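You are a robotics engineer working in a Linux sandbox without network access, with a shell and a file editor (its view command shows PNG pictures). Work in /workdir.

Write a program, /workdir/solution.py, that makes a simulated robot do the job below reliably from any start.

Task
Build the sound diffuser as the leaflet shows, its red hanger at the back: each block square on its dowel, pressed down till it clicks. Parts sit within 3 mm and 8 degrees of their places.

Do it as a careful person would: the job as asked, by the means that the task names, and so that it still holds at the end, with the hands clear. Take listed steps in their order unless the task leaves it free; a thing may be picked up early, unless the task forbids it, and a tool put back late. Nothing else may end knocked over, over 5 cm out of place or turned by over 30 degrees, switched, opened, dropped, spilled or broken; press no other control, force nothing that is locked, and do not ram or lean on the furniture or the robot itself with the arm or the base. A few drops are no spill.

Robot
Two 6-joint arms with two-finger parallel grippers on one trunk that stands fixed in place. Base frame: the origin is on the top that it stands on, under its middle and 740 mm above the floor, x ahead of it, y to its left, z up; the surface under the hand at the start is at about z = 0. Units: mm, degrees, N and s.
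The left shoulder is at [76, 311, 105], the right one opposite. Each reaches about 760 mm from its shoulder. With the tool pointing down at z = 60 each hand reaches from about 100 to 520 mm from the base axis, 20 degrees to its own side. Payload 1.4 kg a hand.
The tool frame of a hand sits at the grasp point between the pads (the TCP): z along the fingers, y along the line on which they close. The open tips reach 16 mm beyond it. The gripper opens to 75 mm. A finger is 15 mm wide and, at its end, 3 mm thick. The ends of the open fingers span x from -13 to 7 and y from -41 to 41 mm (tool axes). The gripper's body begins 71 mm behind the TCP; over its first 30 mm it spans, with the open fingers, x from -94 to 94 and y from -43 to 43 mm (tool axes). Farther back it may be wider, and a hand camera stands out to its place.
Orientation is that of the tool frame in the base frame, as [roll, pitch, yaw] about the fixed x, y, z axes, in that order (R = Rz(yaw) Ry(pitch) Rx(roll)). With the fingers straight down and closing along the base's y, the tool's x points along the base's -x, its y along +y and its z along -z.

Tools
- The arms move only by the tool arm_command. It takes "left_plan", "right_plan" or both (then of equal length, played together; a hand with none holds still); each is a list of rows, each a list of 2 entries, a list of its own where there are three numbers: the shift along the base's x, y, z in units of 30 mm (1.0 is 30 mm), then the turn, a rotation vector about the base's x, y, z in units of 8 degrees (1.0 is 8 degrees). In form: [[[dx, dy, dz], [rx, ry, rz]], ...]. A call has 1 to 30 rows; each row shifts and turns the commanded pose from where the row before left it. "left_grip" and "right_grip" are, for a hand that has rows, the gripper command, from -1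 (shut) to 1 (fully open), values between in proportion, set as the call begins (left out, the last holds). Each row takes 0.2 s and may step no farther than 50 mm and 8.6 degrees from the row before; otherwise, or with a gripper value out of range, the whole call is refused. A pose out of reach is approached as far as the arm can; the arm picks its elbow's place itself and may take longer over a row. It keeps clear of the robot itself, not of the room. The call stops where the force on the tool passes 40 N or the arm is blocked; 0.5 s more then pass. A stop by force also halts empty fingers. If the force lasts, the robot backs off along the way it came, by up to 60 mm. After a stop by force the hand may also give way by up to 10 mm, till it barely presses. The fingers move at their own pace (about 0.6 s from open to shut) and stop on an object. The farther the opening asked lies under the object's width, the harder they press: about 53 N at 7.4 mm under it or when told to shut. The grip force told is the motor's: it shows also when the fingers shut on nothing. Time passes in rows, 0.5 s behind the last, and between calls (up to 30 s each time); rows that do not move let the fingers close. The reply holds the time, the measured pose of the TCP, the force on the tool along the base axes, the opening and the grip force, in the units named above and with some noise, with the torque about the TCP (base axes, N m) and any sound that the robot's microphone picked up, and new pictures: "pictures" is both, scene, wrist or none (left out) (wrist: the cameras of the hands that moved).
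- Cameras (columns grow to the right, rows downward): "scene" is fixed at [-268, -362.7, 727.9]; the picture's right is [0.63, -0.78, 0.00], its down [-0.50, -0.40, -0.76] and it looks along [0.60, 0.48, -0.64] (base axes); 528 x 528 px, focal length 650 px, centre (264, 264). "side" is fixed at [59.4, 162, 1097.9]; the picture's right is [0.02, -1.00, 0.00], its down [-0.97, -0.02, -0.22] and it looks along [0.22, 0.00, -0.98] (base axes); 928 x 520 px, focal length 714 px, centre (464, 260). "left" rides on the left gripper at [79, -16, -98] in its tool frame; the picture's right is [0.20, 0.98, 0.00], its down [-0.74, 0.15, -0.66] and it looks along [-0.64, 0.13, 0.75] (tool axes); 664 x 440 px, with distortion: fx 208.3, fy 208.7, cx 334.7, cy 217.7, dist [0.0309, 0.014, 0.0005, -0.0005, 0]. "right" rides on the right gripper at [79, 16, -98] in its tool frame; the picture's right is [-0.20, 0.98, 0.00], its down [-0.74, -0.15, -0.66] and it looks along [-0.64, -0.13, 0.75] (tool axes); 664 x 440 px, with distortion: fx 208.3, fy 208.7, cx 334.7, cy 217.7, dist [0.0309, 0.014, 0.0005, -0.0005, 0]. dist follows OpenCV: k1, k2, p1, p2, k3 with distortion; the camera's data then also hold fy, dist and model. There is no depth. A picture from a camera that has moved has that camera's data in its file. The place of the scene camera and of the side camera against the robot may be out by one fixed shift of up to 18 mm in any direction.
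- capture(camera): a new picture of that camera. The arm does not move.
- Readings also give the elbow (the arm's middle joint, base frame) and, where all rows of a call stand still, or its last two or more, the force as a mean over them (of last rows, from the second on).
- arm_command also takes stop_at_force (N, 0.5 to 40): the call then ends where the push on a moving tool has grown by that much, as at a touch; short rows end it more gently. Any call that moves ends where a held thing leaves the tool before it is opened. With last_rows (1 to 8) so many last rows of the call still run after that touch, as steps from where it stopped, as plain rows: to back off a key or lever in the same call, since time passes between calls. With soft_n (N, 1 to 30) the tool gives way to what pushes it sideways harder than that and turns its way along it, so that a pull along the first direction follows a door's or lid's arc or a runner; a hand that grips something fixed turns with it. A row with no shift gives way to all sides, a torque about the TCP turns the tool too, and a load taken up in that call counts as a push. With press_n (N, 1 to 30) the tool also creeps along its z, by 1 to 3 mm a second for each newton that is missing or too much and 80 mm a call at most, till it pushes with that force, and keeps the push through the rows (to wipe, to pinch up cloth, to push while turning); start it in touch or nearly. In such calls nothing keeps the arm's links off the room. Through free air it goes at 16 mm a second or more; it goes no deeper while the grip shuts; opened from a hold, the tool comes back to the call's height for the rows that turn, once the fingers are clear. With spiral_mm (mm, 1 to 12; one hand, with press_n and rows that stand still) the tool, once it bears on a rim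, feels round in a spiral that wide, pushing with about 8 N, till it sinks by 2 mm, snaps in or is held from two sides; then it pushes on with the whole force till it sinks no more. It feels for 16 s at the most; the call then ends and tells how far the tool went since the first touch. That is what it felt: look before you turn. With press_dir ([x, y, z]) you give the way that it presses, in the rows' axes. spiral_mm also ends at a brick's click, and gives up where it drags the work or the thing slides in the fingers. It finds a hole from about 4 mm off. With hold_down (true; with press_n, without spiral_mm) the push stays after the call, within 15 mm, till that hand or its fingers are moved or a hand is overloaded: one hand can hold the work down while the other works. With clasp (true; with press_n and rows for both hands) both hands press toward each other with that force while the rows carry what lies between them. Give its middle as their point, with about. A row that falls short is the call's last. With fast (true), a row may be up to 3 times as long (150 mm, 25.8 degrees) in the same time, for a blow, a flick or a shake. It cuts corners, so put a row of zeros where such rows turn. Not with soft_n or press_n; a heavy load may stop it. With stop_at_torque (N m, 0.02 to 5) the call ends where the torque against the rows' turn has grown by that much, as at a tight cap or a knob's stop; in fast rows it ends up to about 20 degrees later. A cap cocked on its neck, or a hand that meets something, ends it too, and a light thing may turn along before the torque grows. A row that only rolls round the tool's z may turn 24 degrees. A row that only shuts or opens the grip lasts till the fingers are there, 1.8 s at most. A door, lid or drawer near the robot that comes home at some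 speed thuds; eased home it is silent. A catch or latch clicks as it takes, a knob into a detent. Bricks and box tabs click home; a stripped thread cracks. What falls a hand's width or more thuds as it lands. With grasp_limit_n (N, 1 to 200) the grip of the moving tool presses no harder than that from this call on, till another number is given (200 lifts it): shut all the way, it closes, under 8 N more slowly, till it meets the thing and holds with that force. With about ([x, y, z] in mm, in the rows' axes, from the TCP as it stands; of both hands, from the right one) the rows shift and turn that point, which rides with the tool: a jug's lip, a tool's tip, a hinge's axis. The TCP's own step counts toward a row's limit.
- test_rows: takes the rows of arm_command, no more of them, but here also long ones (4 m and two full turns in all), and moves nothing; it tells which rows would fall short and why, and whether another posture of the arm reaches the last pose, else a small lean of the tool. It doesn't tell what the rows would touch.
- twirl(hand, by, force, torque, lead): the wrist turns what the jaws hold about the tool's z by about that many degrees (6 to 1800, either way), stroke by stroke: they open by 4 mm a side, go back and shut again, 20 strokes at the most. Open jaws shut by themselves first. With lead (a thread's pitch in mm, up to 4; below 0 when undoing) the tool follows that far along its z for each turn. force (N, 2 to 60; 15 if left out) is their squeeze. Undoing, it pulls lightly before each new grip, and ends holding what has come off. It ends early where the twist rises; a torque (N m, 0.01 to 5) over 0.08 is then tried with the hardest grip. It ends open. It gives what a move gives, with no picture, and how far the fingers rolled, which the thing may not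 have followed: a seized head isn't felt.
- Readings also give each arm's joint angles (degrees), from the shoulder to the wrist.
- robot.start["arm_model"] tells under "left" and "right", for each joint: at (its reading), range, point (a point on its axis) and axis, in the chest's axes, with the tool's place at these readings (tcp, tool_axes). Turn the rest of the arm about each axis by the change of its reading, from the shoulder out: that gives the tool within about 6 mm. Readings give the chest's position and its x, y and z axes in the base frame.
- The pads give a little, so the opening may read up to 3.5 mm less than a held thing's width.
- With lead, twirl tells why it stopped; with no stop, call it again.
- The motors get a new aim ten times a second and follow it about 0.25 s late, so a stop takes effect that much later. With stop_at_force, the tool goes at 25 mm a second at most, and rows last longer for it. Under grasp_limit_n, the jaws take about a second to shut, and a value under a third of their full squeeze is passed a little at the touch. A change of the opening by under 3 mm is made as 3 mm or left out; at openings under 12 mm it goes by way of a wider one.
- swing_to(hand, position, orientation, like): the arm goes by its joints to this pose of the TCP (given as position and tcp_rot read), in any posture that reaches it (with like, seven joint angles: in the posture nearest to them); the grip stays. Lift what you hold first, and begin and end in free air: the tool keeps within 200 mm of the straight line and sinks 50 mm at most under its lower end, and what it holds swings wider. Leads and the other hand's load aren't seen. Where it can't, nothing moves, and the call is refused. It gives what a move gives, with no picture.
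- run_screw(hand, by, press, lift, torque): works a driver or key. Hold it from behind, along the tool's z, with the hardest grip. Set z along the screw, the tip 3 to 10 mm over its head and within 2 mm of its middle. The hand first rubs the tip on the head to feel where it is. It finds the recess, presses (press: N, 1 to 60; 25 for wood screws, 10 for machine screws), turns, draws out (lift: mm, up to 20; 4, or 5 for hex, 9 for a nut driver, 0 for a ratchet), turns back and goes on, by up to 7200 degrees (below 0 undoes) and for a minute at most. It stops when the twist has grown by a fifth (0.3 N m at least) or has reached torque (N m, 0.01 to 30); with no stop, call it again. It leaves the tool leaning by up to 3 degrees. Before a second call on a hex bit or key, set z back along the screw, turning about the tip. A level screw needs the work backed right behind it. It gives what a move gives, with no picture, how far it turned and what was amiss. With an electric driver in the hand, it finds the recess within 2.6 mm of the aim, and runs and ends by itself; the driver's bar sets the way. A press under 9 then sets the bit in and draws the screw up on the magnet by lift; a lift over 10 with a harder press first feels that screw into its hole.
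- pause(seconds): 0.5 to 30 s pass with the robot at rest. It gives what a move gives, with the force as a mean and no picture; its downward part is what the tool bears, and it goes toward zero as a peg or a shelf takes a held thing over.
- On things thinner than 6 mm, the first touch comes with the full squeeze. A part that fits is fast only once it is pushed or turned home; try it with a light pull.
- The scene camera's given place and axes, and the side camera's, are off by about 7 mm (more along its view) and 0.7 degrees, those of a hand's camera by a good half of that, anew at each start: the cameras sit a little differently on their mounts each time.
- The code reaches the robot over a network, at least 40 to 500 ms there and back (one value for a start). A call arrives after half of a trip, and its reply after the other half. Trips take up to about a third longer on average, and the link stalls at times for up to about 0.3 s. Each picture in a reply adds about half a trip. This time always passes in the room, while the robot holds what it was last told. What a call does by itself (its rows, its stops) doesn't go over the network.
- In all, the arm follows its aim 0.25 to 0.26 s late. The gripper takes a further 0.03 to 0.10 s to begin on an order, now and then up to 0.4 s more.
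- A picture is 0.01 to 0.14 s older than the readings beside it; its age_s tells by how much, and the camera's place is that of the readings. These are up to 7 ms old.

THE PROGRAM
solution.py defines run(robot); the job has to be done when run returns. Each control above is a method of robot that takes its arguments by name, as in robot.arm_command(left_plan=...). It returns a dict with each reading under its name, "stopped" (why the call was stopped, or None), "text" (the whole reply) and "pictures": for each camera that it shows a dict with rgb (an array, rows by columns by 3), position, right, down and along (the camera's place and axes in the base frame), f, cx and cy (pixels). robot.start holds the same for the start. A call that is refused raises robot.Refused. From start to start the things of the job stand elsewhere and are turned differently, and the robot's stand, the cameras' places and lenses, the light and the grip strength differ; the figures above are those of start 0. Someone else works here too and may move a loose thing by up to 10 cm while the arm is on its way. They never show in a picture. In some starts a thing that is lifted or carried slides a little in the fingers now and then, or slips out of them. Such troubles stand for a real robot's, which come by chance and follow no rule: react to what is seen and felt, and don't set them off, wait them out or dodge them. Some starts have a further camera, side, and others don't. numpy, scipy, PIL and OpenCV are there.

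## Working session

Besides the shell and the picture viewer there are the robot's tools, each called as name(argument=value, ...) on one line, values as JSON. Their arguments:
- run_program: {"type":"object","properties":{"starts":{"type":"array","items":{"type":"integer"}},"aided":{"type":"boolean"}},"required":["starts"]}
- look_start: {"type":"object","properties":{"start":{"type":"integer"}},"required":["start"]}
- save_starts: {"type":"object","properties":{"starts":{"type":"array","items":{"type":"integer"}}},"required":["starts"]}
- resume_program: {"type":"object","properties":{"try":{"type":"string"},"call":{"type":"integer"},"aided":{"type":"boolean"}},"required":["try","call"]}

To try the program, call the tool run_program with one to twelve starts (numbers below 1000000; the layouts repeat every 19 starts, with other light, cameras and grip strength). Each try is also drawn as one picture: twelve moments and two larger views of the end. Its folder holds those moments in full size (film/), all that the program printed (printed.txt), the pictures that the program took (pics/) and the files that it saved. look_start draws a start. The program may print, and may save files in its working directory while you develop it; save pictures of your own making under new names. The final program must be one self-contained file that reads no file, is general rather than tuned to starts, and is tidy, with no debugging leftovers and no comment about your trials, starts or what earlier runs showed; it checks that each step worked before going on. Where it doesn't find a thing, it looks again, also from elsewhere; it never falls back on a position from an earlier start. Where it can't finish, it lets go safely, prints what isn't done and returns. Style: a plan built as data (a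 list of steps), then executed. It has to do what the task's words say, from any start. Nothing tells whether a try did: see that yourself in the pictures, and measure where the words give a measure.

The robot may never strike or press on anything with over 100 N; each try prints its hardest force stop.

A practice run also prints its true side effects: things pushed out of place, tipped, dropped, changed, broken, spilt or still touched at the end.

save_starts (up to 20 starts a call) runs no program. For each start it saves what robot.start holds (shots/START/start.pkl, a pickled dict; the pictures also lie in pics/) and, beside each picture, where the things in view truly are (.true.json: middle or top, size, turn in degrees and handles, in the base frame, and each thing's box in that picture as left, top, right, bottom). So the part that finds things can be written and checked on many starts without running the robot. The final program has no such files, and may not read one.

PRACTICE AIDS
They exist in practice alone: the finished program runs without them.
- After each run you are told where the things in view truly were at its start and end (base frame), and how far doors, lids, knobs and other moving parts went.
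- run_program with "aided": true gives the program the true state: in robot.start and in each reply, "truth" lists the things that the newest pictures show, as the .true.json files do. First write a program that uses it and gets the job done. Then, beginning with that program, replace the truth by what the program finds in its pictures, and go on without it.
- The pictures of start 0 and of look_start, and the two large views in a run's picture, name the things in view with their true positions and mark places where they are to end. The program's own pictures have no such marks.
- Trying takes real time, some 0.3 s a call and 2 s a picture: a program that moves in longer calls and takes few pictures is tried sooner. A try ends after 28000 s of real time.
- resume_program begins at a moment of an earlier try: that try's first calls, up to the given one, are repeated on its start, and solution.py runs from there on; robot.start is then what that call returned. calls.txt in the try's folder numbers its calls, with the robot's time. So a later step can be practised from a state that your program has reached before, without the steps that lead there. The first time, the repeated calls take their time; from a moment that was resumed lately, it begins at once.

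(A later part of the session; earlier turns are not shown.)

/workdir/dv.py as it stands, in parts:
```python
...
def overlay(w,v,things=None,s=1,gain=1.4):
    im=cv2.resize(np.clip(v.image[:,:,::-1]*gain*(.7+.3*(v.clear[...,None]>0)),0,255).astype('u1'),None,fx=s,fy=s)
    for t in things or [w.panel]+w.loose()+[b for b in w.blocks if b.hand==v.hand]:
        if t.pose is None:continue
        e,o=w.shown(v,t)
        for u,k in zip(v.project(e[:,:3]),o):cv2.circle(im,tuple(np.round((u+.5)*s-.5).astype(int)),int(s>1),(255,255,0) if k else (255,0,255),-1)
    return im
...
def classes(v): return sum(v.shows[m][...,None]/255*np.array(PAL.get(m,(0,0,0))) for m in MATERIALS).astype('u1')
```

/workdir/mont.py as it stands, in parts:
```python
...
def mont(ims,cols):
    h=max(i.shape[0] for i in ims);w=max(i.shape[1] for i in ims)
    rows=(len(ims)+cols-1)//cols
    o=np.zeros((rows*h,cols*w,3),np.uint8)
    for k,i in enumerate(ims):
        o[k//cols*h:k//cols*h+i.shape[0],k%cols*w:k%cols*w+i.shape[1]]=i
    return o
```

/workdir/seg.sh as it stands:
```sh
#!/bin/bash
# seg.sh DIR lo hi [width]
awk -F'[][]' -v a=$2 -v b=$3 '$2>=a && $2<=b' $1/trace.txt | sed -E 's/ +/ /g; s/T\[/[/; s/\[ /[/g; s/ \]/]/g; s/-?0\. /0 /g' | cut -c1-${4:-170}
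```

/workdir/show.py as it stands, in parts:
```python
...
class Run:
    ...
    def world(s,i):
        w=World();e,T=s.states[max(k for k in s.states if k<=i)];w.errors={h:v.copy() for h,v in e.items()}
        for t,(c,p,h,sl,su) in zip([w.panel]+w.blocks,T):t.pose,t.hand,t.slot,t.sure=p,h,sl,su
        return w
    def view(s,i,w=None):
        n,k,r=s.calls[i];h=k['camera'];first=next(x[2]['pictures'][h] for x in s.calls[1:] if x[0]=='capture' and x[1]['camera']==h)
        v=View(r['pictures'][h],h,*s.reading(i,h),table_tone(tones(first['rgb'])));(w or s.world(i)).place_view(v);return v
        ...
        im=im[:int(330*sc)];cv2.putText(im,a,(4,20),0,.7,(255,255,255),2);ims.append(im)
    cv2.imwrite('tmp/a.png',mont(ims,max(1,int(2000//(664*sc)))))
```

```bash
cd /workdir; cat > crops.py <<'E'
# crops.py DIR:call[c|r]... -> zoomed middle of the pictures
from show import *
ims=[];C={}
for a in sys.argv[1:]:
    f,a=a.split(':');R=C.setdefault(f,None) or Run('runs/'+f);C[f]=R
    i=int(a.rstrip('cr'));w=R.world(i);v=R.view(i,w)
    im=cv2.resize(classes(v),None,fx=2.5,fy=2.5) if a[-1]=='c' else overlay(w,v,s=2.5,gain=1.6)
    im=im[125:600,580:1080].copy();cv2.putText(im,f[-2:]+':'+a,(4,20),0,.7,(255,255,255),2);ims.append(im)
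cv2.imwrite('tmp/a.png',mont(ims,4))
E
./seg.sh runs/016_start5 290 316 | grep -v cmd; python3 crops.py 016_start5:305 016_start5:305c 016_start6:338 016_start6:338c 016_start8:376c 016_start8:386c 016_start8:199 016_start8:199c
```

```text
[293] put_down orange#3(hand)[3.1 0 16.]s6.0 [316. -92. 31.]t-180y180
[296] look right wood:43/0.49[0.4 -0.1 0 0 0 0.] orange:21/1.00[0.4 0 0.2 0 0 -0.] 
[301] pick orange#3|[317.6 -90.8 31.]s6.0 left [317.7 -88.3 45.7]t20y-90
[305] look left wood:0/0.00[-0.1 0.1 0 0 0 0.] orange:52/0.23[-1.3 -1.7 0.3 -0.1 0.2 -1.3] 
[305] SAY set_blocks: the orange block doesn't rest as it seemed to
[305] recover
[307] regain
[307] search ([316.3 -92.5 0.]) <9> 3
[309] look left wood:186/0.88[-0.4 1.6 0 0 0 -0.] 
[311] look left wood:131/0.82[0 0.3 0 0 0 0.1] 
[313] look left wood:128/0.70[0 0 0 0 0 -0.] 
[313] find ( )
[313] pick orange#3|[316.7 -90.7 31.6]s6.0 left [313.5 -90.4 46.1]t25y-2
[315] look left wood:140/0.66[-0.2 -0.5 0 0 0 0.] orange:52/1.00[-0.5 0.4 0.1 -0.1 -0.1 -0.1] 
```

```bash
cd /workdir && ls && wc -l src/* && cat dev.sh && cat src/5_arm.py
```

```text
__pycache__
base.py
brief.sh
build.py
core.py
crops.py
dev.sh
devlog.py
devrun.py
devwrap.py
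dv.py
fitall.py
fr.py
inhand.py
kin.py
mkworld.py
mont.py
odd.sh
pics
replay.py
runs
seg.sh
shades.py
shots
show.py
sim.py
solution.py
src
start0
sv.py
t1.py
t10.py
t11.py
t12.py
t13.py
t14.py
t15.py
t16.py
t17.py
t18.py
t19.py
t2.py
t20.py
t21.py
t22.py
t23.py
t24.py
t25.py
t26.py
t27.py
t28.py
t29.py
t3.py
t30.py
t31.py
t32.py
t33.py
t34.py
t35.py
t36.py
t37.py
t38.py
t39.py
t4.py
t40.py
t41.py
t42.py
t43.py
t44.py
t45.py
t46.py
t47.py
t48.py
t49.py
t5.py
t6.py
t7.py
t8.py
t9.py
tmp
truth.py
vis0.py
zoom.py
   187 src/1_geometry.py
   330 src/2_pictures.py
   380 src/3_world.py
   151 src/4_blocks.py
   165 src/5_arm.py
   114 src/6_room.py
   217 src/7_plan.py
   510 src/8_builder.py
    15 src/shades.txt
  2069 total
cd /workdir && python3 build.py && (echo 'import os;os.environ["OMP_NUM_THREADS"]=os.environ["OPENBLAS_NUM_THREADS"]="1"'; cat core.py devwrap.py) > solution.py && python3 -c "import solution" && python3 -m pyflakes core.py 2>/dev/null


# ---------------------------------------------------------------------------------- moving an arm

BAND = np.array([0.3, 0.9, 0.75, 0.55, 0.72, 0.55])  # how far friction lets each joint trail its aim
STIFFNESS = np.radians([80e3, 80e3, 80e3, 10e3, 10e3, 10e3])  # of the joints, N mm a degree
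STILL = [[0, 0, 0], [0, 0, 0]]


class Trouble(Exception):
    """A step didn't work."""


def straight(A, B, count=12):
    """Poses on the straight way from A to B."""
    return about(np.linspace(0, 1, count + 1)[:, None] * gap(A, B), A[:3, 3]) @ A


def raised(T, height):
    return rigid(Z * height) @ T


def within(q, margin):
    return np.clip(q, LIMITS[:, 0] + margin, LIMITS[:, 1] - margin)


def densify(stops, step=1.5):
    """Joint angles at small steps through the given ones."""
    return np.vstack([stops[:1]] + [np.linspace(a, b, 2 + int(abs(b - a).max() / step))[1:]
                                    for a, b in zip(stops, stops[1:])])


class Arm:
    """One arm. It takes and tells true poses, and keeps count of the aim that its rows have set."""

    def __init__(self, robot, world, hand):
        self.robot, self.world, self.hand = robot, world, hand
        self.note(robot.start)
        self.aim, self.doubt, self.band = self.q.copy(), np.full(6, 0.2), BAND.copy()
        self.white = self.stop = None
        self.parked = self.clicked = False

    def note(self, reply):
        angles = Rotation.from_euler("xyz", reply[self.hand + "_tcp_rot"], degrees=True)
        self.q = ik(self.hand, rigid(reply[self.hand + "_position"], angles.as_matrix()))
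        self.width = reply[self.hand + "_gripper_width"]
        self.reply = reply

    @property
    def joints(self):
        return self.q + self.world.offset(self.hand)

    @property
    def pose(self):
        return self.world.tool(self.hand, self.q)

    def command(self, aims=(), rest=2, width=None):
        """Sends rows through these aims; False if the call was stopped."""
        aims = np.vstack([self.aim] + [within(aim, 0.4) for aim in aims])
        poses, rows = fk(self.hand, aims), []
        for step in map(gap, poses, poses[1:]):
            parts = 1 + int(max(norm(step[:3]) / 48, norm(step[3:]) / 8.3))
            rows += [[(step[:3] / 30 / parts).tolist(), (step[3:] / 8 / parts).tolist()]] * parts
        rows += [STILL] * rest
        grip = {} if width is None else {self.hand + "_grip": float(np.clip(2 * width / OPEN - 1, -1, 1))}
        for start in range(0, len(rows), 30):
            self.note(self.robot.arm_command(**{self.hand + "_plan": rows[start:start + 30]}, **grip))
            self.clicked |= "snap" in str(self.reply.get("heard"))
            self.stop = self.reply["stopped"] or ("out of reach" if "out of reach" in self.reply["text"] else None)
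            if self.stop:
                self.aim, self.doubt = self.q.copy(), np.ones(6)
                return False
        self.aim = aims[-1]
        return True

    def learn(self, way):
        """After a free move that each joint ended this way (-1, 0, 1): learns its sag and its friction."""
        miss = (self.aim - self.q - way * self.band) * abs(way)
        self.doubt += 0.002 + (miss / 5) ** 2
        gain = abs(way) * self.doubt / (self.doubt + 0.04)
        self.aim, self.doubt = self.aim - gain * miss, (1 - gain) * self.doubt
        self.band = np.clip(self.band + 0.06 * way * np.clip(miss, -0.5, 0.5), 0.5 * BAND, 1.8 * BAND)

    def follow(self, stops, speed=36.0, rest=3, width=None, free=True):
        """Goes through true joint angles, at speed mm a row, each aim leading by its joint's friction."""
        stops = np.array(stops) - self.world.offset(self.hand)
        if slack(stops).min() < -9:
            raise Trouble("a pose is out of reach")
        path = densify(np.vstack([self.q, within(stops, 1.0)]))
        poses = fk(self.hand, path)
        steps = gap(poses[:-1], poses[1:])
        length = np.r_[0, np.cumsum(np.maximum(norm(steps[:, :3]) / speed, norm(steps[:, 3:]) / 6.0))]
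        t = np.linspace(0, 1, int(1.2 * length[-1]) + 2)[1:]
        marks = (t - 0.2 * np.sin(2 * np.pi * t) / (2 * np.pi)) * length[-1]
        at, lead, run, aims = self.q, self.aim - self.q, np.zeros(6), []
        for q in np.transpose([np.interp(marks, length, joint) for joint in path.T]):
            step = np.where(abs(q - at) > 0.12, q - at, 0)
            run = np.where(run * step < 0, step, run + step)
            at, lead = at + step, np.where(step, np.sign(step) * self.band, lead)
            aims.append(at + lead)
        done = self.command(aims, rest, width)
        if done and free:
            self.learn(np.sign(run) * (abs(run) > 0.3))
        return done

    def nudge(self, steps, free=True):
        """Turns some joints a little and leaves the others' aims as they are."""
        way = np.sign(steps)
        done = self.command([np.where(way, self.q + steps + way * self.band, self.aim)], rest=3)
        if done and free:
            self.learn(way)
        return done

    def thread(self, point, target):
        """Lowers a point of the tool through a target just below it. Joints start with a jerk, so swing
        and wrist line it up first and the shoulder alone takes it through."""
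        for remaining in range(7, -1, -1):
            here = apply(self.pose, point)
            moves = joint_twists(self.hand, self.joints, here)[:3, [0, 1, 3]]
            swing, drop, wrist = np.linalg.solve(moves / norm(moves.T), target - here)
            steps = np.array([swing, min(drop - 4.5, 0), wrist])
            if abs(steps).max() > 9:
                return True
            steps *= (abs(steps) > (0.65, 2.2, 0.8)) * (remaining > 0)
            through = not steps[[0, 2]].any()
            if through:
                steps[1] = drop + 5
            done = self.nudge(np.eye(6)[:, [0, 1, 3]] @ (steps / norm(moves.T)), free=not through)
            if through or not done:
                break
        return done

    def glide(self, goal, speed=20.0, **options):
        """Goes straight to a true pose."""
        return self.follow(ik(self.hand, straight(self.pose, goal))[1:], speed, **options)

    def settle(self, goal, point=0 * Z, tries=2):
        """Goes to a true pose and makes up for what friction leaves over, as judged at a point of the tool."""
        done = self.glide(goal)
        for _ in range(tries):
            error = gap(self.pose @ rigid(point), goal @ rigid(point))
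            if not done or (norm(error[:2]) < 1.5 and abs(error[2]) < 2 and norm(error[3:]) < 1):
                break
            done = self.follow([ik(self.hand, goal)])
        return done

    def press(self, force, point):
        """Leans straight down with about that force at a point of the tool."""
        twists = joint_twists(self.hand, self.joints, apply(self.pose, point))
        torques = -force * np.degrees(twists[2])
        return self.command([self.q + torques / STIFFNESS + self.band * np.clip(torques / 1500, -1, 1)], rest=3)

    def relax(self):
        self.command([self.q])

    def grip(self, width):
        self.command(width=width, rest=4)
        self.doubt += 0.02

    def look(self):
        picture = self.robot.capture(camera=self.hand)["pictures"][self.hand]
        view = View(picture, self.hand, self.q, self.width, self.white)
        self.white = view.white
        self.world.place_view(view)
        return view
```

```bash
cd /workdir && cat src/8_builder.py
```

```text
# -------------------------------------------------------------------------------------- the job

SURVEY = {  # where each hand's camera looks first, and with what yaw
    "left": (((350, 570), 40), ((280, 470), 0), ((400, 450), 0), ((380, 440), -60), ((370, 380), 70),
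             ((290, 260), 10), ((300, 170), -60), ((300, 110), -10)),
    "right": (((370, -320), -30), ((290, -200), 0), ((400, -160), 0), ((380, -180), -65), ((380, -100), 70),
              ((290, -50), 0), ((300, 60), 60), ((290, 100), 15)),
}
PUSHES = (11, 17, 23, 29, 34, 39, 44)  # N, tried in turn until a block clicks
FOOT_SEEN_OFF = np.array([-1.2, 0.0])  # the hand's camera sees a held block's foot this far off, in the tool's axes
FEELERS = ((0, 0), (0, 0), (2, 0), (0, 0), (-2, 0), (0, 2), (0, 0), (0, -2), (3, 0), (0, 0), (-3, 0))  # after each miss


def foot(block):
    """The mouth of a held block's hole, in the tool's frame."""
    return apply(block.pose, -Z * HEIGHT[block.colour] / 2)


def squared(pose, axis):
    """The pose turned the least that lays one of its own axes along this one."""
    own = pose[:3, abs(axis @ pose[:3, :3]).argmax()]
    own = own * np.sign(own @ axis)
    return rigid(pose[:3, 3], turn(np.degrees(np.cross(own, axis))) @ pose[:3, :3])


class Builder:
    def __init__(self, robot):
        self.robot, self.world = robot, World()
        self.room = Room(self.world)
        self.arms = {hand: Arm(robot, self.world, hand) for hand in HANDS}
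        self.strokes = 0  # how often the panel has been taken hold of
        self.attempt = None  # the hand and the tool pose that the present move is for

    # Moving

    def check(self, arm, done):
        if self.dropped(arm):
            raise Trouble(f"a block has slipped out of the {arm.hand} hand")
        if not done:
            raise Trouble(f"the {arm.hand} arm was stopped: {arm.stop}")

    def dropped(self, arm):
        return self.world.held(arm.hand) and arm.width < WIDTH - 8

    def shape(self, hand, width=0):
        block, balls = self.world.held(hand), hand_balls(hand, max(width, self.arms[hand].width))
        return np.vstack([balls, block_balls(block.colour, block.pose)]) if block else balls

    def travel(self, arm, goal, width=None):
        """Takes an arm to these joint angles by a clear way; if it is stopped, it goes back the way it came."""
        margin = 33 if self.world.held(arm.hand) else 25
        stops = route(self.room, arm.hand, arm.joints, goal, self.shape(arm.hand, width or 0), margin)
        way, arm.parked = densify(np.vstack([arm.joints, stops])), False
        done = arm.follow(stops, width=width)
        if not done and not self.dropped(arm):
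            stop = arm.stop
            arm.follow(way[norm(way - arm.joints).argmin()::-1], 20)
            arm.stop = stop
        self.check(arm, done)

    def hover(self, arm, tool, height, width=None):
        self.attempt = arm.hand, tool
        self.travel(arm, lifted(arm.hand, ik(arm.hand, tool), tool[2, 3] + height), width)

    def rise(self, arm, height):
        q, z = arm.joints, arm.pose[2, 3]
        self.check(arm, arm.follow([lifted(arm.hand, q, z + step) for step in np.linspace(0, height, 5)[1:]], 16, 1, free=False))

    def park(self, arm):
        if not arm.parked:
            side = SIDE[arm.hand]
            self.travel(arm, ik(arm.hand, tool_pose((250, 475 * side, 175), 35 * side, 10)))
            arm.parked = True

    def use(self, hand):
        """This hand's arm, with the other out of its way."""
        for other in self.arms.values():
            if other.hand != hand:
                self.park(other)
        return self.arms[hand]

    def opening(self, hand, tool, block):
        """As wide an opening as the things around a block allow."""
        widths = (64.0, 58.0, RELEASE)
        clear = [self.room.clearance(hand, tool[None], hand_balls(hand, width), block)[0] for width in widths]
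        return next(width for width, c in zip(widths, clear) if c >= min(8, clear[-1] - 0.5))

    # Looking

    def look(self, arm, subject=None, sought=()):
        """Takes a picture and learns from it; things that have gone from their places count as lost."""
        world, view = self.world, arm.look()
        world.loosen(world.panel, [0.3, 0.3, 0, 0, 0, 0.1])
        for thing in world.observe(view, sought):
            if thing is world.panel:
                if thing is subject or world.agreement(view, thing)[1] < 0.2:
                    world.lose(thing, thing.pose[:3, 3])
            elif not thing.hand and (thing is subject or thing.alarms < 2) and world.colour_seen(view, thing) < 0.4:
                thing.alarms += 1
                world.lose(thing, thing.pose[:3, 3])
        self.room.learn(view)
        return view

    def look_closely(self, arm, subject=None, sought=()):
        """A look on which the next move relies."""
        view = self.look(arm, subject, sought)
        if self.world.lost():
            raise Trouble("something isn't where it was")
        return view

    def look_at(self, target, yaws, worth=None, heights=np.arange(150, 221, 10), hands=HANDS):
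        """Looks at a point from the best clear place that a hand reaches; None if there is none."""
        options = []
        for hand in hands:
            tools, cost = viewpoints(hand, target, yaws, heights)
            if len(tools):
                cost = cost + 25 * (self.arms[hand].parked + self.room.setbacks(hand, tools))
                cost -= worth(tools @ self.world.mount(hand)) if worth else 0
                order = np.argsort(cost)[:400]
                clear = self.room.clearance(hand, tools[order], self.shape(hand), walls=10) > 28
                options += [(cost[i], hand, tools[i]) for i in order[clear][:1]]
        if not options:
            return None
        _, hand, tool = min(options, key=lambda option: option[0])
        self.hover(self.use(hand), tool, 0)
        return self.look(self.arms[hand])

    def find(self, views):
        """Finds what is missing in these views."""
        world = self.world
        if world.panel.pose is None and not world.find_panel(views):
            return
        if detect_blocks(self.room, views):
            for view in sorted(views, key=lambda v: norm(v.pose[:2, 3] - world.panel.pose[:2, 3])):
                world.absorb(view, [world.panel] + [b for b in world.loose() if world.distance(view, b) < 450])
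            for view, block in itertools.product(views, world.loose()):
                world.read_hole(view, block)
            for block, slot in itertools.product(world.loose(), SLOTS):
                if world.on_dowel(block, slot):
                    block.slot, block.pose, block.home = slot, None, False

    def search(self, targets, yaws, batch):
        """Looks at targets from several sides until nothing is missing."""
        views = []
        for i, (yaw, target) in enumerate(itertools.product(yaws, targets), 1):
            views += filter(None, [self.look_at(np.r_[target[:2], 10], yaw + np.array((-15, 0, 15)))])
            if views and i % batch == 0:
                self.find(views[-8:])
                if self.world.panel.pose is not None and not self.world.missing():
                    return

    def search_all(self):
        self.search([(x, y) for y in range(640, -400, -170) for x in (220, 400)], (25, -35), 7)

    def regain(self):
        """Finds again what has been lost, first near where it was."""
        for thing in self.world.lost():
            if thing.pose is None:
                self.search([thing.last], (0, -70, 70, -35, 35, -105, 105, 15, -15), 3)
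        if self.world.lost():
            self.search_all()
        if self.world.panel.pose is None:
            raise Trouble("the panel is nowhere to be seen")
        for thing in [self.world.panel] + self.world.blocks:
            thing.last = None

    def peek(self, block):
        """Looks at the ends of a lying block to learn where its hole is."""
        for yaws in (np.arange(-120, 121, 30), np.arange(-105, 106, 30)):
            if block.pose is None or block.sure >= 2 or block.pose[2, 2] > 0.7:
                return
            boxes = self.room.obstacles(block)
            faces = end_faces(block.pose, block.colour)
            self.look_at(block.pose[:3, 3], yaws,
                         lambda eyes: 30 * np.max([hole_size(eyes[:, :3, 3], face, boxes) for face in faces], 0),
                         np.arange(60, 181, 30))

    # Handling a block

    def pick(self, block, hand, tool):
        """Picks a block up; False if a closer look has changed the plan."""
        world, arm = self.world, self.use(hand)
        hold = inv(block.pose) @ tool
        self.hover(arm, tool, 50, self.opening(hand, tool, block))
        world.loosen(block, [1, 1, 0, 0, 0, 1])
        count, share = world.agreement(self.look_closely(arm, block, [block]), block)
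        if count >= 10 and share < (0.45 if block.colour == "cream" else 0.65) and block.alarms < 2:
            block.alarms += 1
            world.lose(block, block.pose[:3, 3])
            raise Trouble(f"the {block.colour} block doesn't rest as it seemed to")
        change, tool = gap(tool, block.pose @ hold), block.pose @ hold
        if (norm(change) > 12 or leeway(world, hand, tool) < 1.5
                or self.room.clearance(hand, tool[None], hand_balls(hand, RELEASE), block)[0] < 0):
            return False
        self.check(arm, arm.settle(raised(tool, 30), PAD, 1) and arm.glide(tool, 12, free=False))
        if arm.pose[2, 3] - tool[2, 3] > 7:
            world.lose(block, block.pose[:3, 3])
            raise Trouble("the fingers met something on their way down")
        self.check(arm, arm.settle(tool, PAD, 1))
        arm.grip(0)
        if abs(arm.width - WIDTH + 1) > 3:
            arm.grip(max(arm.width + 10, RELEASE))
            world.lose(block, block.pose[:3, 3])
            raise Trouble(f"the fingers didn't close on the {block.colour} block")
        held, leaning = squared(inv(arm.pose) @ block.pose, Y), abs(block.pose[2, :3]).max() < 0.99
        held[1, 3] = 0
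        world.reset(block, held, [0.8, 0.3, 0.8, 0.3, 0.4, 0.3])
        block.hand, block.askew, block.alarms = hand, leaning, 0
        self.rise(arm, 30)
        return True

    def tool_for(self, block, place, lift):
        """The best pose of the tool that has the block, as it is held, at this place."""
        cost, tools = hold_costs(self.room, block.hand, block, place[None], inv(block.pose)[None], lift)
        if np.isinf(cost[0, 0]):
            raise Trouble("the block's place is out of reach as it is held")
        return tools[0, 0]

    def release(self, arm, block):
        arm.relax()
        arm.grip(self.opening(arm.hand, arm.pose, block))
        block.hand = None

    def put_down(self, block, place):
        """Sets a block on the table; False if a closer look has changed the plan."""
        world, arm = self.world, self.use(block.hand)
        self.hover(arm, self.tool_for(block, place, 30), 40)
        before = block.pose
        self.look_closely(arm)
        if norm(gap(before, block.pose)) > 12:
            return False
        tool = min(place @ QUARTERS @ inv(block.pose), key=lambda T: norm(gap(T, arm.pose)))
        rough = 7 * block.askew
        self.check(arm, arm.settle(raised(tool, 14 + rough), PAD, 1) and arm.glide(raised(tool, -4 - rough), 6, free=False))
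        if arm.pose[2, 3] - tool[2, 3] > 14:
            raise Trouble("something is in the way on the table")
        pose = squared(arm.pose @ block.pose, Z)
        pose[2, 3] = place[2, 3]
        self.release(arm, block)
        world.reset(block, pose, [2.5 + rough, 2.5 + rough, 0.4, 0.3, 0.3, 3])
        self.rise(arm, 45)
        return True

    def over_seat(self, block, slot, height):
        """The tool's pose with the block, as it is held, this far over its seat."""
        tools = raised(self.world.panel.pose @ self.world.seat(slot) @ QUARTERS @ inv(block.pose), height)
        return min(tools, key=lambda T: norm(gap(T, self.arms[block.hand].pose)))

    def off_seat(self, block, slot):
        """Where the held block's foot is from its seat, in the panel's axes."""
        pose = inv(self.world.panel.pose) @ self.arms[block.hand].pose
        return apply(pose, foot(block)) - slot_place(slot) - Z * FLOOR

    def still_fits(self, block, slot, entry):
        """Whether the block can go to its seat from here."""
        arm, tools = self.arms[block.hand], np.array([self.over_seat(block, slot, h) for h in (0, entry + 12)])
        return (not block.askew and norm(gap(tools[1], arm.pose)) < 40 and leeway(self.world, arm.hand, tools).min() > 1
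                and self.room.clearance(arm.hand, tools[:1], hand_balls(arm.hand, RELEASE))[0] > 0)

    def insert(self, block, slot):
        """Sets a block on its dowel and pushes it home; False if that has to be tried anew."""
        world, arm = self.world, self.use(block.hand)
        entry = entry_height(world, slot)
        self.hover(arm, self.tool_for(block, world.panel.pose @ world.seat(slot), entry + 20), entry + 28)
        self.look_closely(arm, world.panel)
        while self.still_fits(block, slot, entry):
            self.check(arm, arm.settle(self.over_seat(block, slot, entry + 10), foot(block), 1))
            self.look_closely(arm, world.panel)
            if not self.still_fits(block, slot, entry):
                break
            if self.lower(arm, block, slot):
                self.push(arm, foot(block), PUSHES[:5])
                if not arm.clicked:
                    self.check(arm, True)
                self.release(arm, block)
                block.slot, block.pose, block.home = slot, None, arm.clicked
                world.loosen(world.panel, [1, 1, 0, 0, 0, 0.4])
                self.rise(arm, 45)
                return True
            block.misses += 1
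            block.askew = block.misses % 3 == 0
            arm.relax()
            self.rise(arm, max(entry + 12 - self.off_seat(block, slot)[2], 5))
        self.rise(arm, 20)
        return False

    def lower(self, arm, block, slot):
        """Lowers the block past its neighbours onto the dowel; False if it comes to rest on an edge."""
        def sink(place):
            done = arm.glide(rigid(panel[:3, :3] @ place) @ self.over_seat(block, slot, 0), 7, free=False)
            if not arm.clicked:
                self.check(arm, done)
            off = self.off_seat(block, slot) - place
            return arm.clicked or (norm(off[:2]) < 6 and off[2] < 6)

        panel, arm.clicked = self.world.panel.pose, False
        hand_axes = squared(inv(panel) @ arm.pose, Z)[:3, :2]
        aside = hand_axes @ (FOOT_SEEN_OFF + FEELERS[block.misses % len(FEELERS)]) * (1, 1, 0)
        for gate in gates(self.world, slot) + aside:
            if not sink(gate + 4.5 * Z):
                return False
            if self.off_seat(block, slot)[2] > gate[2] - 3:
                self.check(arm, arm.thread(foot(block), apply(panel, slot_place(slot) + Z * FLOOR + gate)))
            if self.off_seat(block, slot)[2] > gate[2] - 3 and not sink(gate - 9 * Z):
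                return False
        return sink(-2 * Z)

    def push(self, arm, point, forces):
        """Pushes down ever harder, until there is a click or nothing bears against the push."""
        level = apply(arm.pose, point)[2]
        for force in forces:
            if arm.clicked or not arm.press(force, point) or apply(arm.pose, point)[2] < level - 12:
                break

    def press_home(self, block):
        """Presses a block that sits on its dowel with the shut fingertips, until it clicks."""
        world, tip = self.world, np.array([3.0, 0, 16])
        holds = tool_pose(Z * HEIGHT[block.colour] / 2, 0, np.array([10, 20, 30])) @ rigid(-tip)

        def best(hand):
            cost, tools = hold_costs(self.room, hand, None, (world.panel.pose @ world.seat(block.slot))[None],
                                     raised(holds, 6), 30)
            return cost.min(), hand, raised(tools[0, cost.argmin()], -6)

        cost, hand, tool = min(map(best, HANDS), key=lambda option: option[0])
        if np.isinf(cost):
            raise Trouble("a block that hasn't clicked is out of reach")
        arm, on_panel = self.use(hand), inv(world.panel.pose) @ tool
        self.hover(arm, tool, 45, 0)
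        self.look_closely(arm, world.panel)
        tool, arm.clicked = world.panel.pose @ on_panel, False
        self.check(arm, arm.settle(raised(tool, 18), tip) and arm.glide(raised(tool, -3), 6, free=False))
        seated = abs(arm.pose[2, 3] - tool[2, 3]) < 7
        if seated:
            self.push(arm, tip, PUSHES)
            seated = arm.clicked or arm.pose[2, 3] > tool[2, 3] - 9
        arm.relax()
        block.home = seated
        if not seated:
            world.lose(block, tool[:3, 3])
            raise Trouble(f"the {block.colour} block isn't on its dowel")
        if not arm.clicked:
            print(f"The {block.colour} block at {block.slot} took the full push without a click.")
        self.rise(arm, 40)

    def recover(self):
        """After trouble: notes what has left the fingers and lifts the hands clear."""
        self.room.failures += filter(None, [self.attempt])
        self.attempt = None
        for arm in self.arms.values():
            if not arm.parked:
                arm.relax()
                block = self.world.held(arm.hand)
                if self.dropped(arm):
                    self.world.lose(block, (arm.pose @ block.pose)[:3, 3])
                if self.room.clearance(arm.hand, arm.pose[None], self.shape(arm.hand), walls=999)[0] < 25:
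                    arm.follow([lifted(arm.hand, arm.joints, arm.pose[2, 3] + step) for step in (15, 30, 50, 70)], 16, free=False)

    # The steps of the plan; each tells whether it is done

    def survey(self):
        world, views = self.world, {hand: [] for hand in HANDS}
        for arm in self.arms.values():
            arm.glide(tool_pose(arm.pose[:3, 3] + 45 * Z, 0, 8), width=OPEN)
        for hand, arm in self.arms.items():
            for target, yaw in SURVEY[hand]:
                tools, cost = viewpoints(hand, np.r_[target, 0], [yaw])
                arm.follow([ik(hand, tools[cost.argmin()])])
                views[hand].append(arm.look())
            world.learn_mount(views[hand])
            if world.panel.pose is not None or world.find_panel(views[hand]):
                world.calibrate(views[hand])
                for view in views[hand]:
                    world.place_view(view)
                    self.room.learn(view)
            self.park(arm)
        views = views["left"] + views["right"]
        for view in views:
            world.place_view(view)
        self.find(views)
        if world.panel.pose is None or world.missing():
            self.search_all()
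        return world.panel.pose is not None

    def turn_panel(self):
        world, panel = self.world, self.world.panel
        left = gap(panel.pose, panel_path(self.room)[-1])
        if norm(left[3:]) < 3 and (norm(left[:3]) < 20 or self.strokes >= 3):
            return True
        hand, tools = panel_stroke(self.room)
        arm = self.use(hand)
        self.hover(arm, tools[0], 50, 66)
        self.look_closely(arm, panel)
        same, closer = panel_stroke(self.room)
        if same != hand or norm(gap(tools[0], closer[0])) > 25:
            return False
        self.check(arm, arm.settle(raised(closer[0], 22), PAD, 1) and arm.settle(closer[0], PAD))
        arm.grip(0)
        self.strokes += 1
        hold, gripped = inv(arm.pose) @ panel.pose, abs(arm.width - PITCH - 2 * DOWEL_RADIUS) < 3
        if gripped:
            try:
                self.check(arm, arm.glide(raised(closer[0], 12), 6, free=False)
                           and arm.follow(ik(hand, raised(closer, 12)), 14, free=False) and arm.glide(closer[-1], 5, free=False))
            finally:
                moved = arm.pose @ hold
                world.reset(panel, rigid(moved[:3, 3] * (1, 1, 0) + Z * panel.pose[2, 3], spin(2, heading(moved))),
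                            [4, 4, 0.2, 0.05, 0.05, 5])
                arm.grip(66)
        else:
            arm.grip(66)
        self.rise(arm, 110)
        self.look_closely(arm, panel, [panel])
        return False

    def set_blocks(self, colour):
        world = self.world
        blocks = [b for b in world.blocks if b.colour == colour]
        for block in blocks:
            if block.slot is not None and not block.home:
                self.press_home(block)
        for block in blocks:
            if block.hand:
                self.bring(Journey(self.room, block, self.arms[block.hand].pose[:3, 3]))
                return False
        if all(block.slot is not None for block in blocks):
            return True
        for block in sorted((b for b in world.loose() if b.colour == colour), key=lambda b: b.pose[1, 3]):
            self.peek(block)
            if self.world.lost():
                return False
            journey = Journey(self.room, block, block.pose[:3, 3])
            cost, hand, tool = journey.pick()
            if np.isfinite(cost):
                if self.pick(block, hand, tool):
                    self.bring(journey)
                return False
        if any(block.colour == colour for block in world.missing()):
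            self.search_all()
        raise Trouble(f"no {colour} block can be picked up")

    def bring(self, journey):
        slot, place = journey.destination()
        if slot is None:
            self.put_down(journey.block, place)
        else:
            self.insert(journey.block, slot)

    def inspect(self):
        world = self.world
        for yaw in (-30, 30):
            view = self.look_at(world.panel.pose[:3, 3] + 40 * Z, [yaw - 15, yaw, yaw + 15], heights=np.arange(170, 251, 10))
            if self.world.lost():
                return False
            for block in world.seated().values() if view else ():
                if world.colour_seen(view, block) < 0.3:
                    print(f"The {block.colour} block doesn't show at {block.slot}.")
        return True

    def finish(self):
        """Sets down what the hands still hold and takes them clear."""
        for arm in self.arms.values():
            block = self.world.held(arm.hand)
            if block:
                block.askew = True
                self.bring(Journey(self.room, block, arm.pose[:3, 3]))
                return False
            self.park(arm)
        return True

    def carry_out(self, step, *args, patience=48):
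        """Works at a step until it is done; False if troubles keep it from getting on."""
        progress, effort, troubled = len(self.world.seated()), 0, False
        while effort < patience:
            try:
                if troubled:
                    troubled = False
                    self.recover()
                if self.world.lost() and step is not Builder.finish:
                    self.regain()
                if step(self, *args):
                    return True
                effort += 1
            except (Trouble, self.robot.Refused, ValueError, TypeError, np.linalg.LinAlgError) as trouble:
                print(f"{step.__name__}: {trouble}")
                effort, troubled = effort + 4, True
            if len(self.world.seated()) > progress:
                progress, effort = len(self.world.seated()), 0
        return False


PLAN = (
    ("finding the panel and the blocks", Builder.survey),
    ("turning the hanger to the back", Builder.turn_panel),
    *((f"setting the {colour} blocks", Builder.set_blocks, colour) for colour in ("cream", "orange", "blue", "brown")),
    ("looking the work over", Builder.inspect),
)


def run(robot):
    builder = Builder(robot)
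    for number, (_, step, *args) in enumerate(PLAN):
        if not builder.carry_out(step, *args):
            print("Not done:", "; ".join(name for name, *_ in PLAN[number:]))
            break
    else:
        print("The diffuser is built.")
    builder.carry_out(Builder.finish)
```

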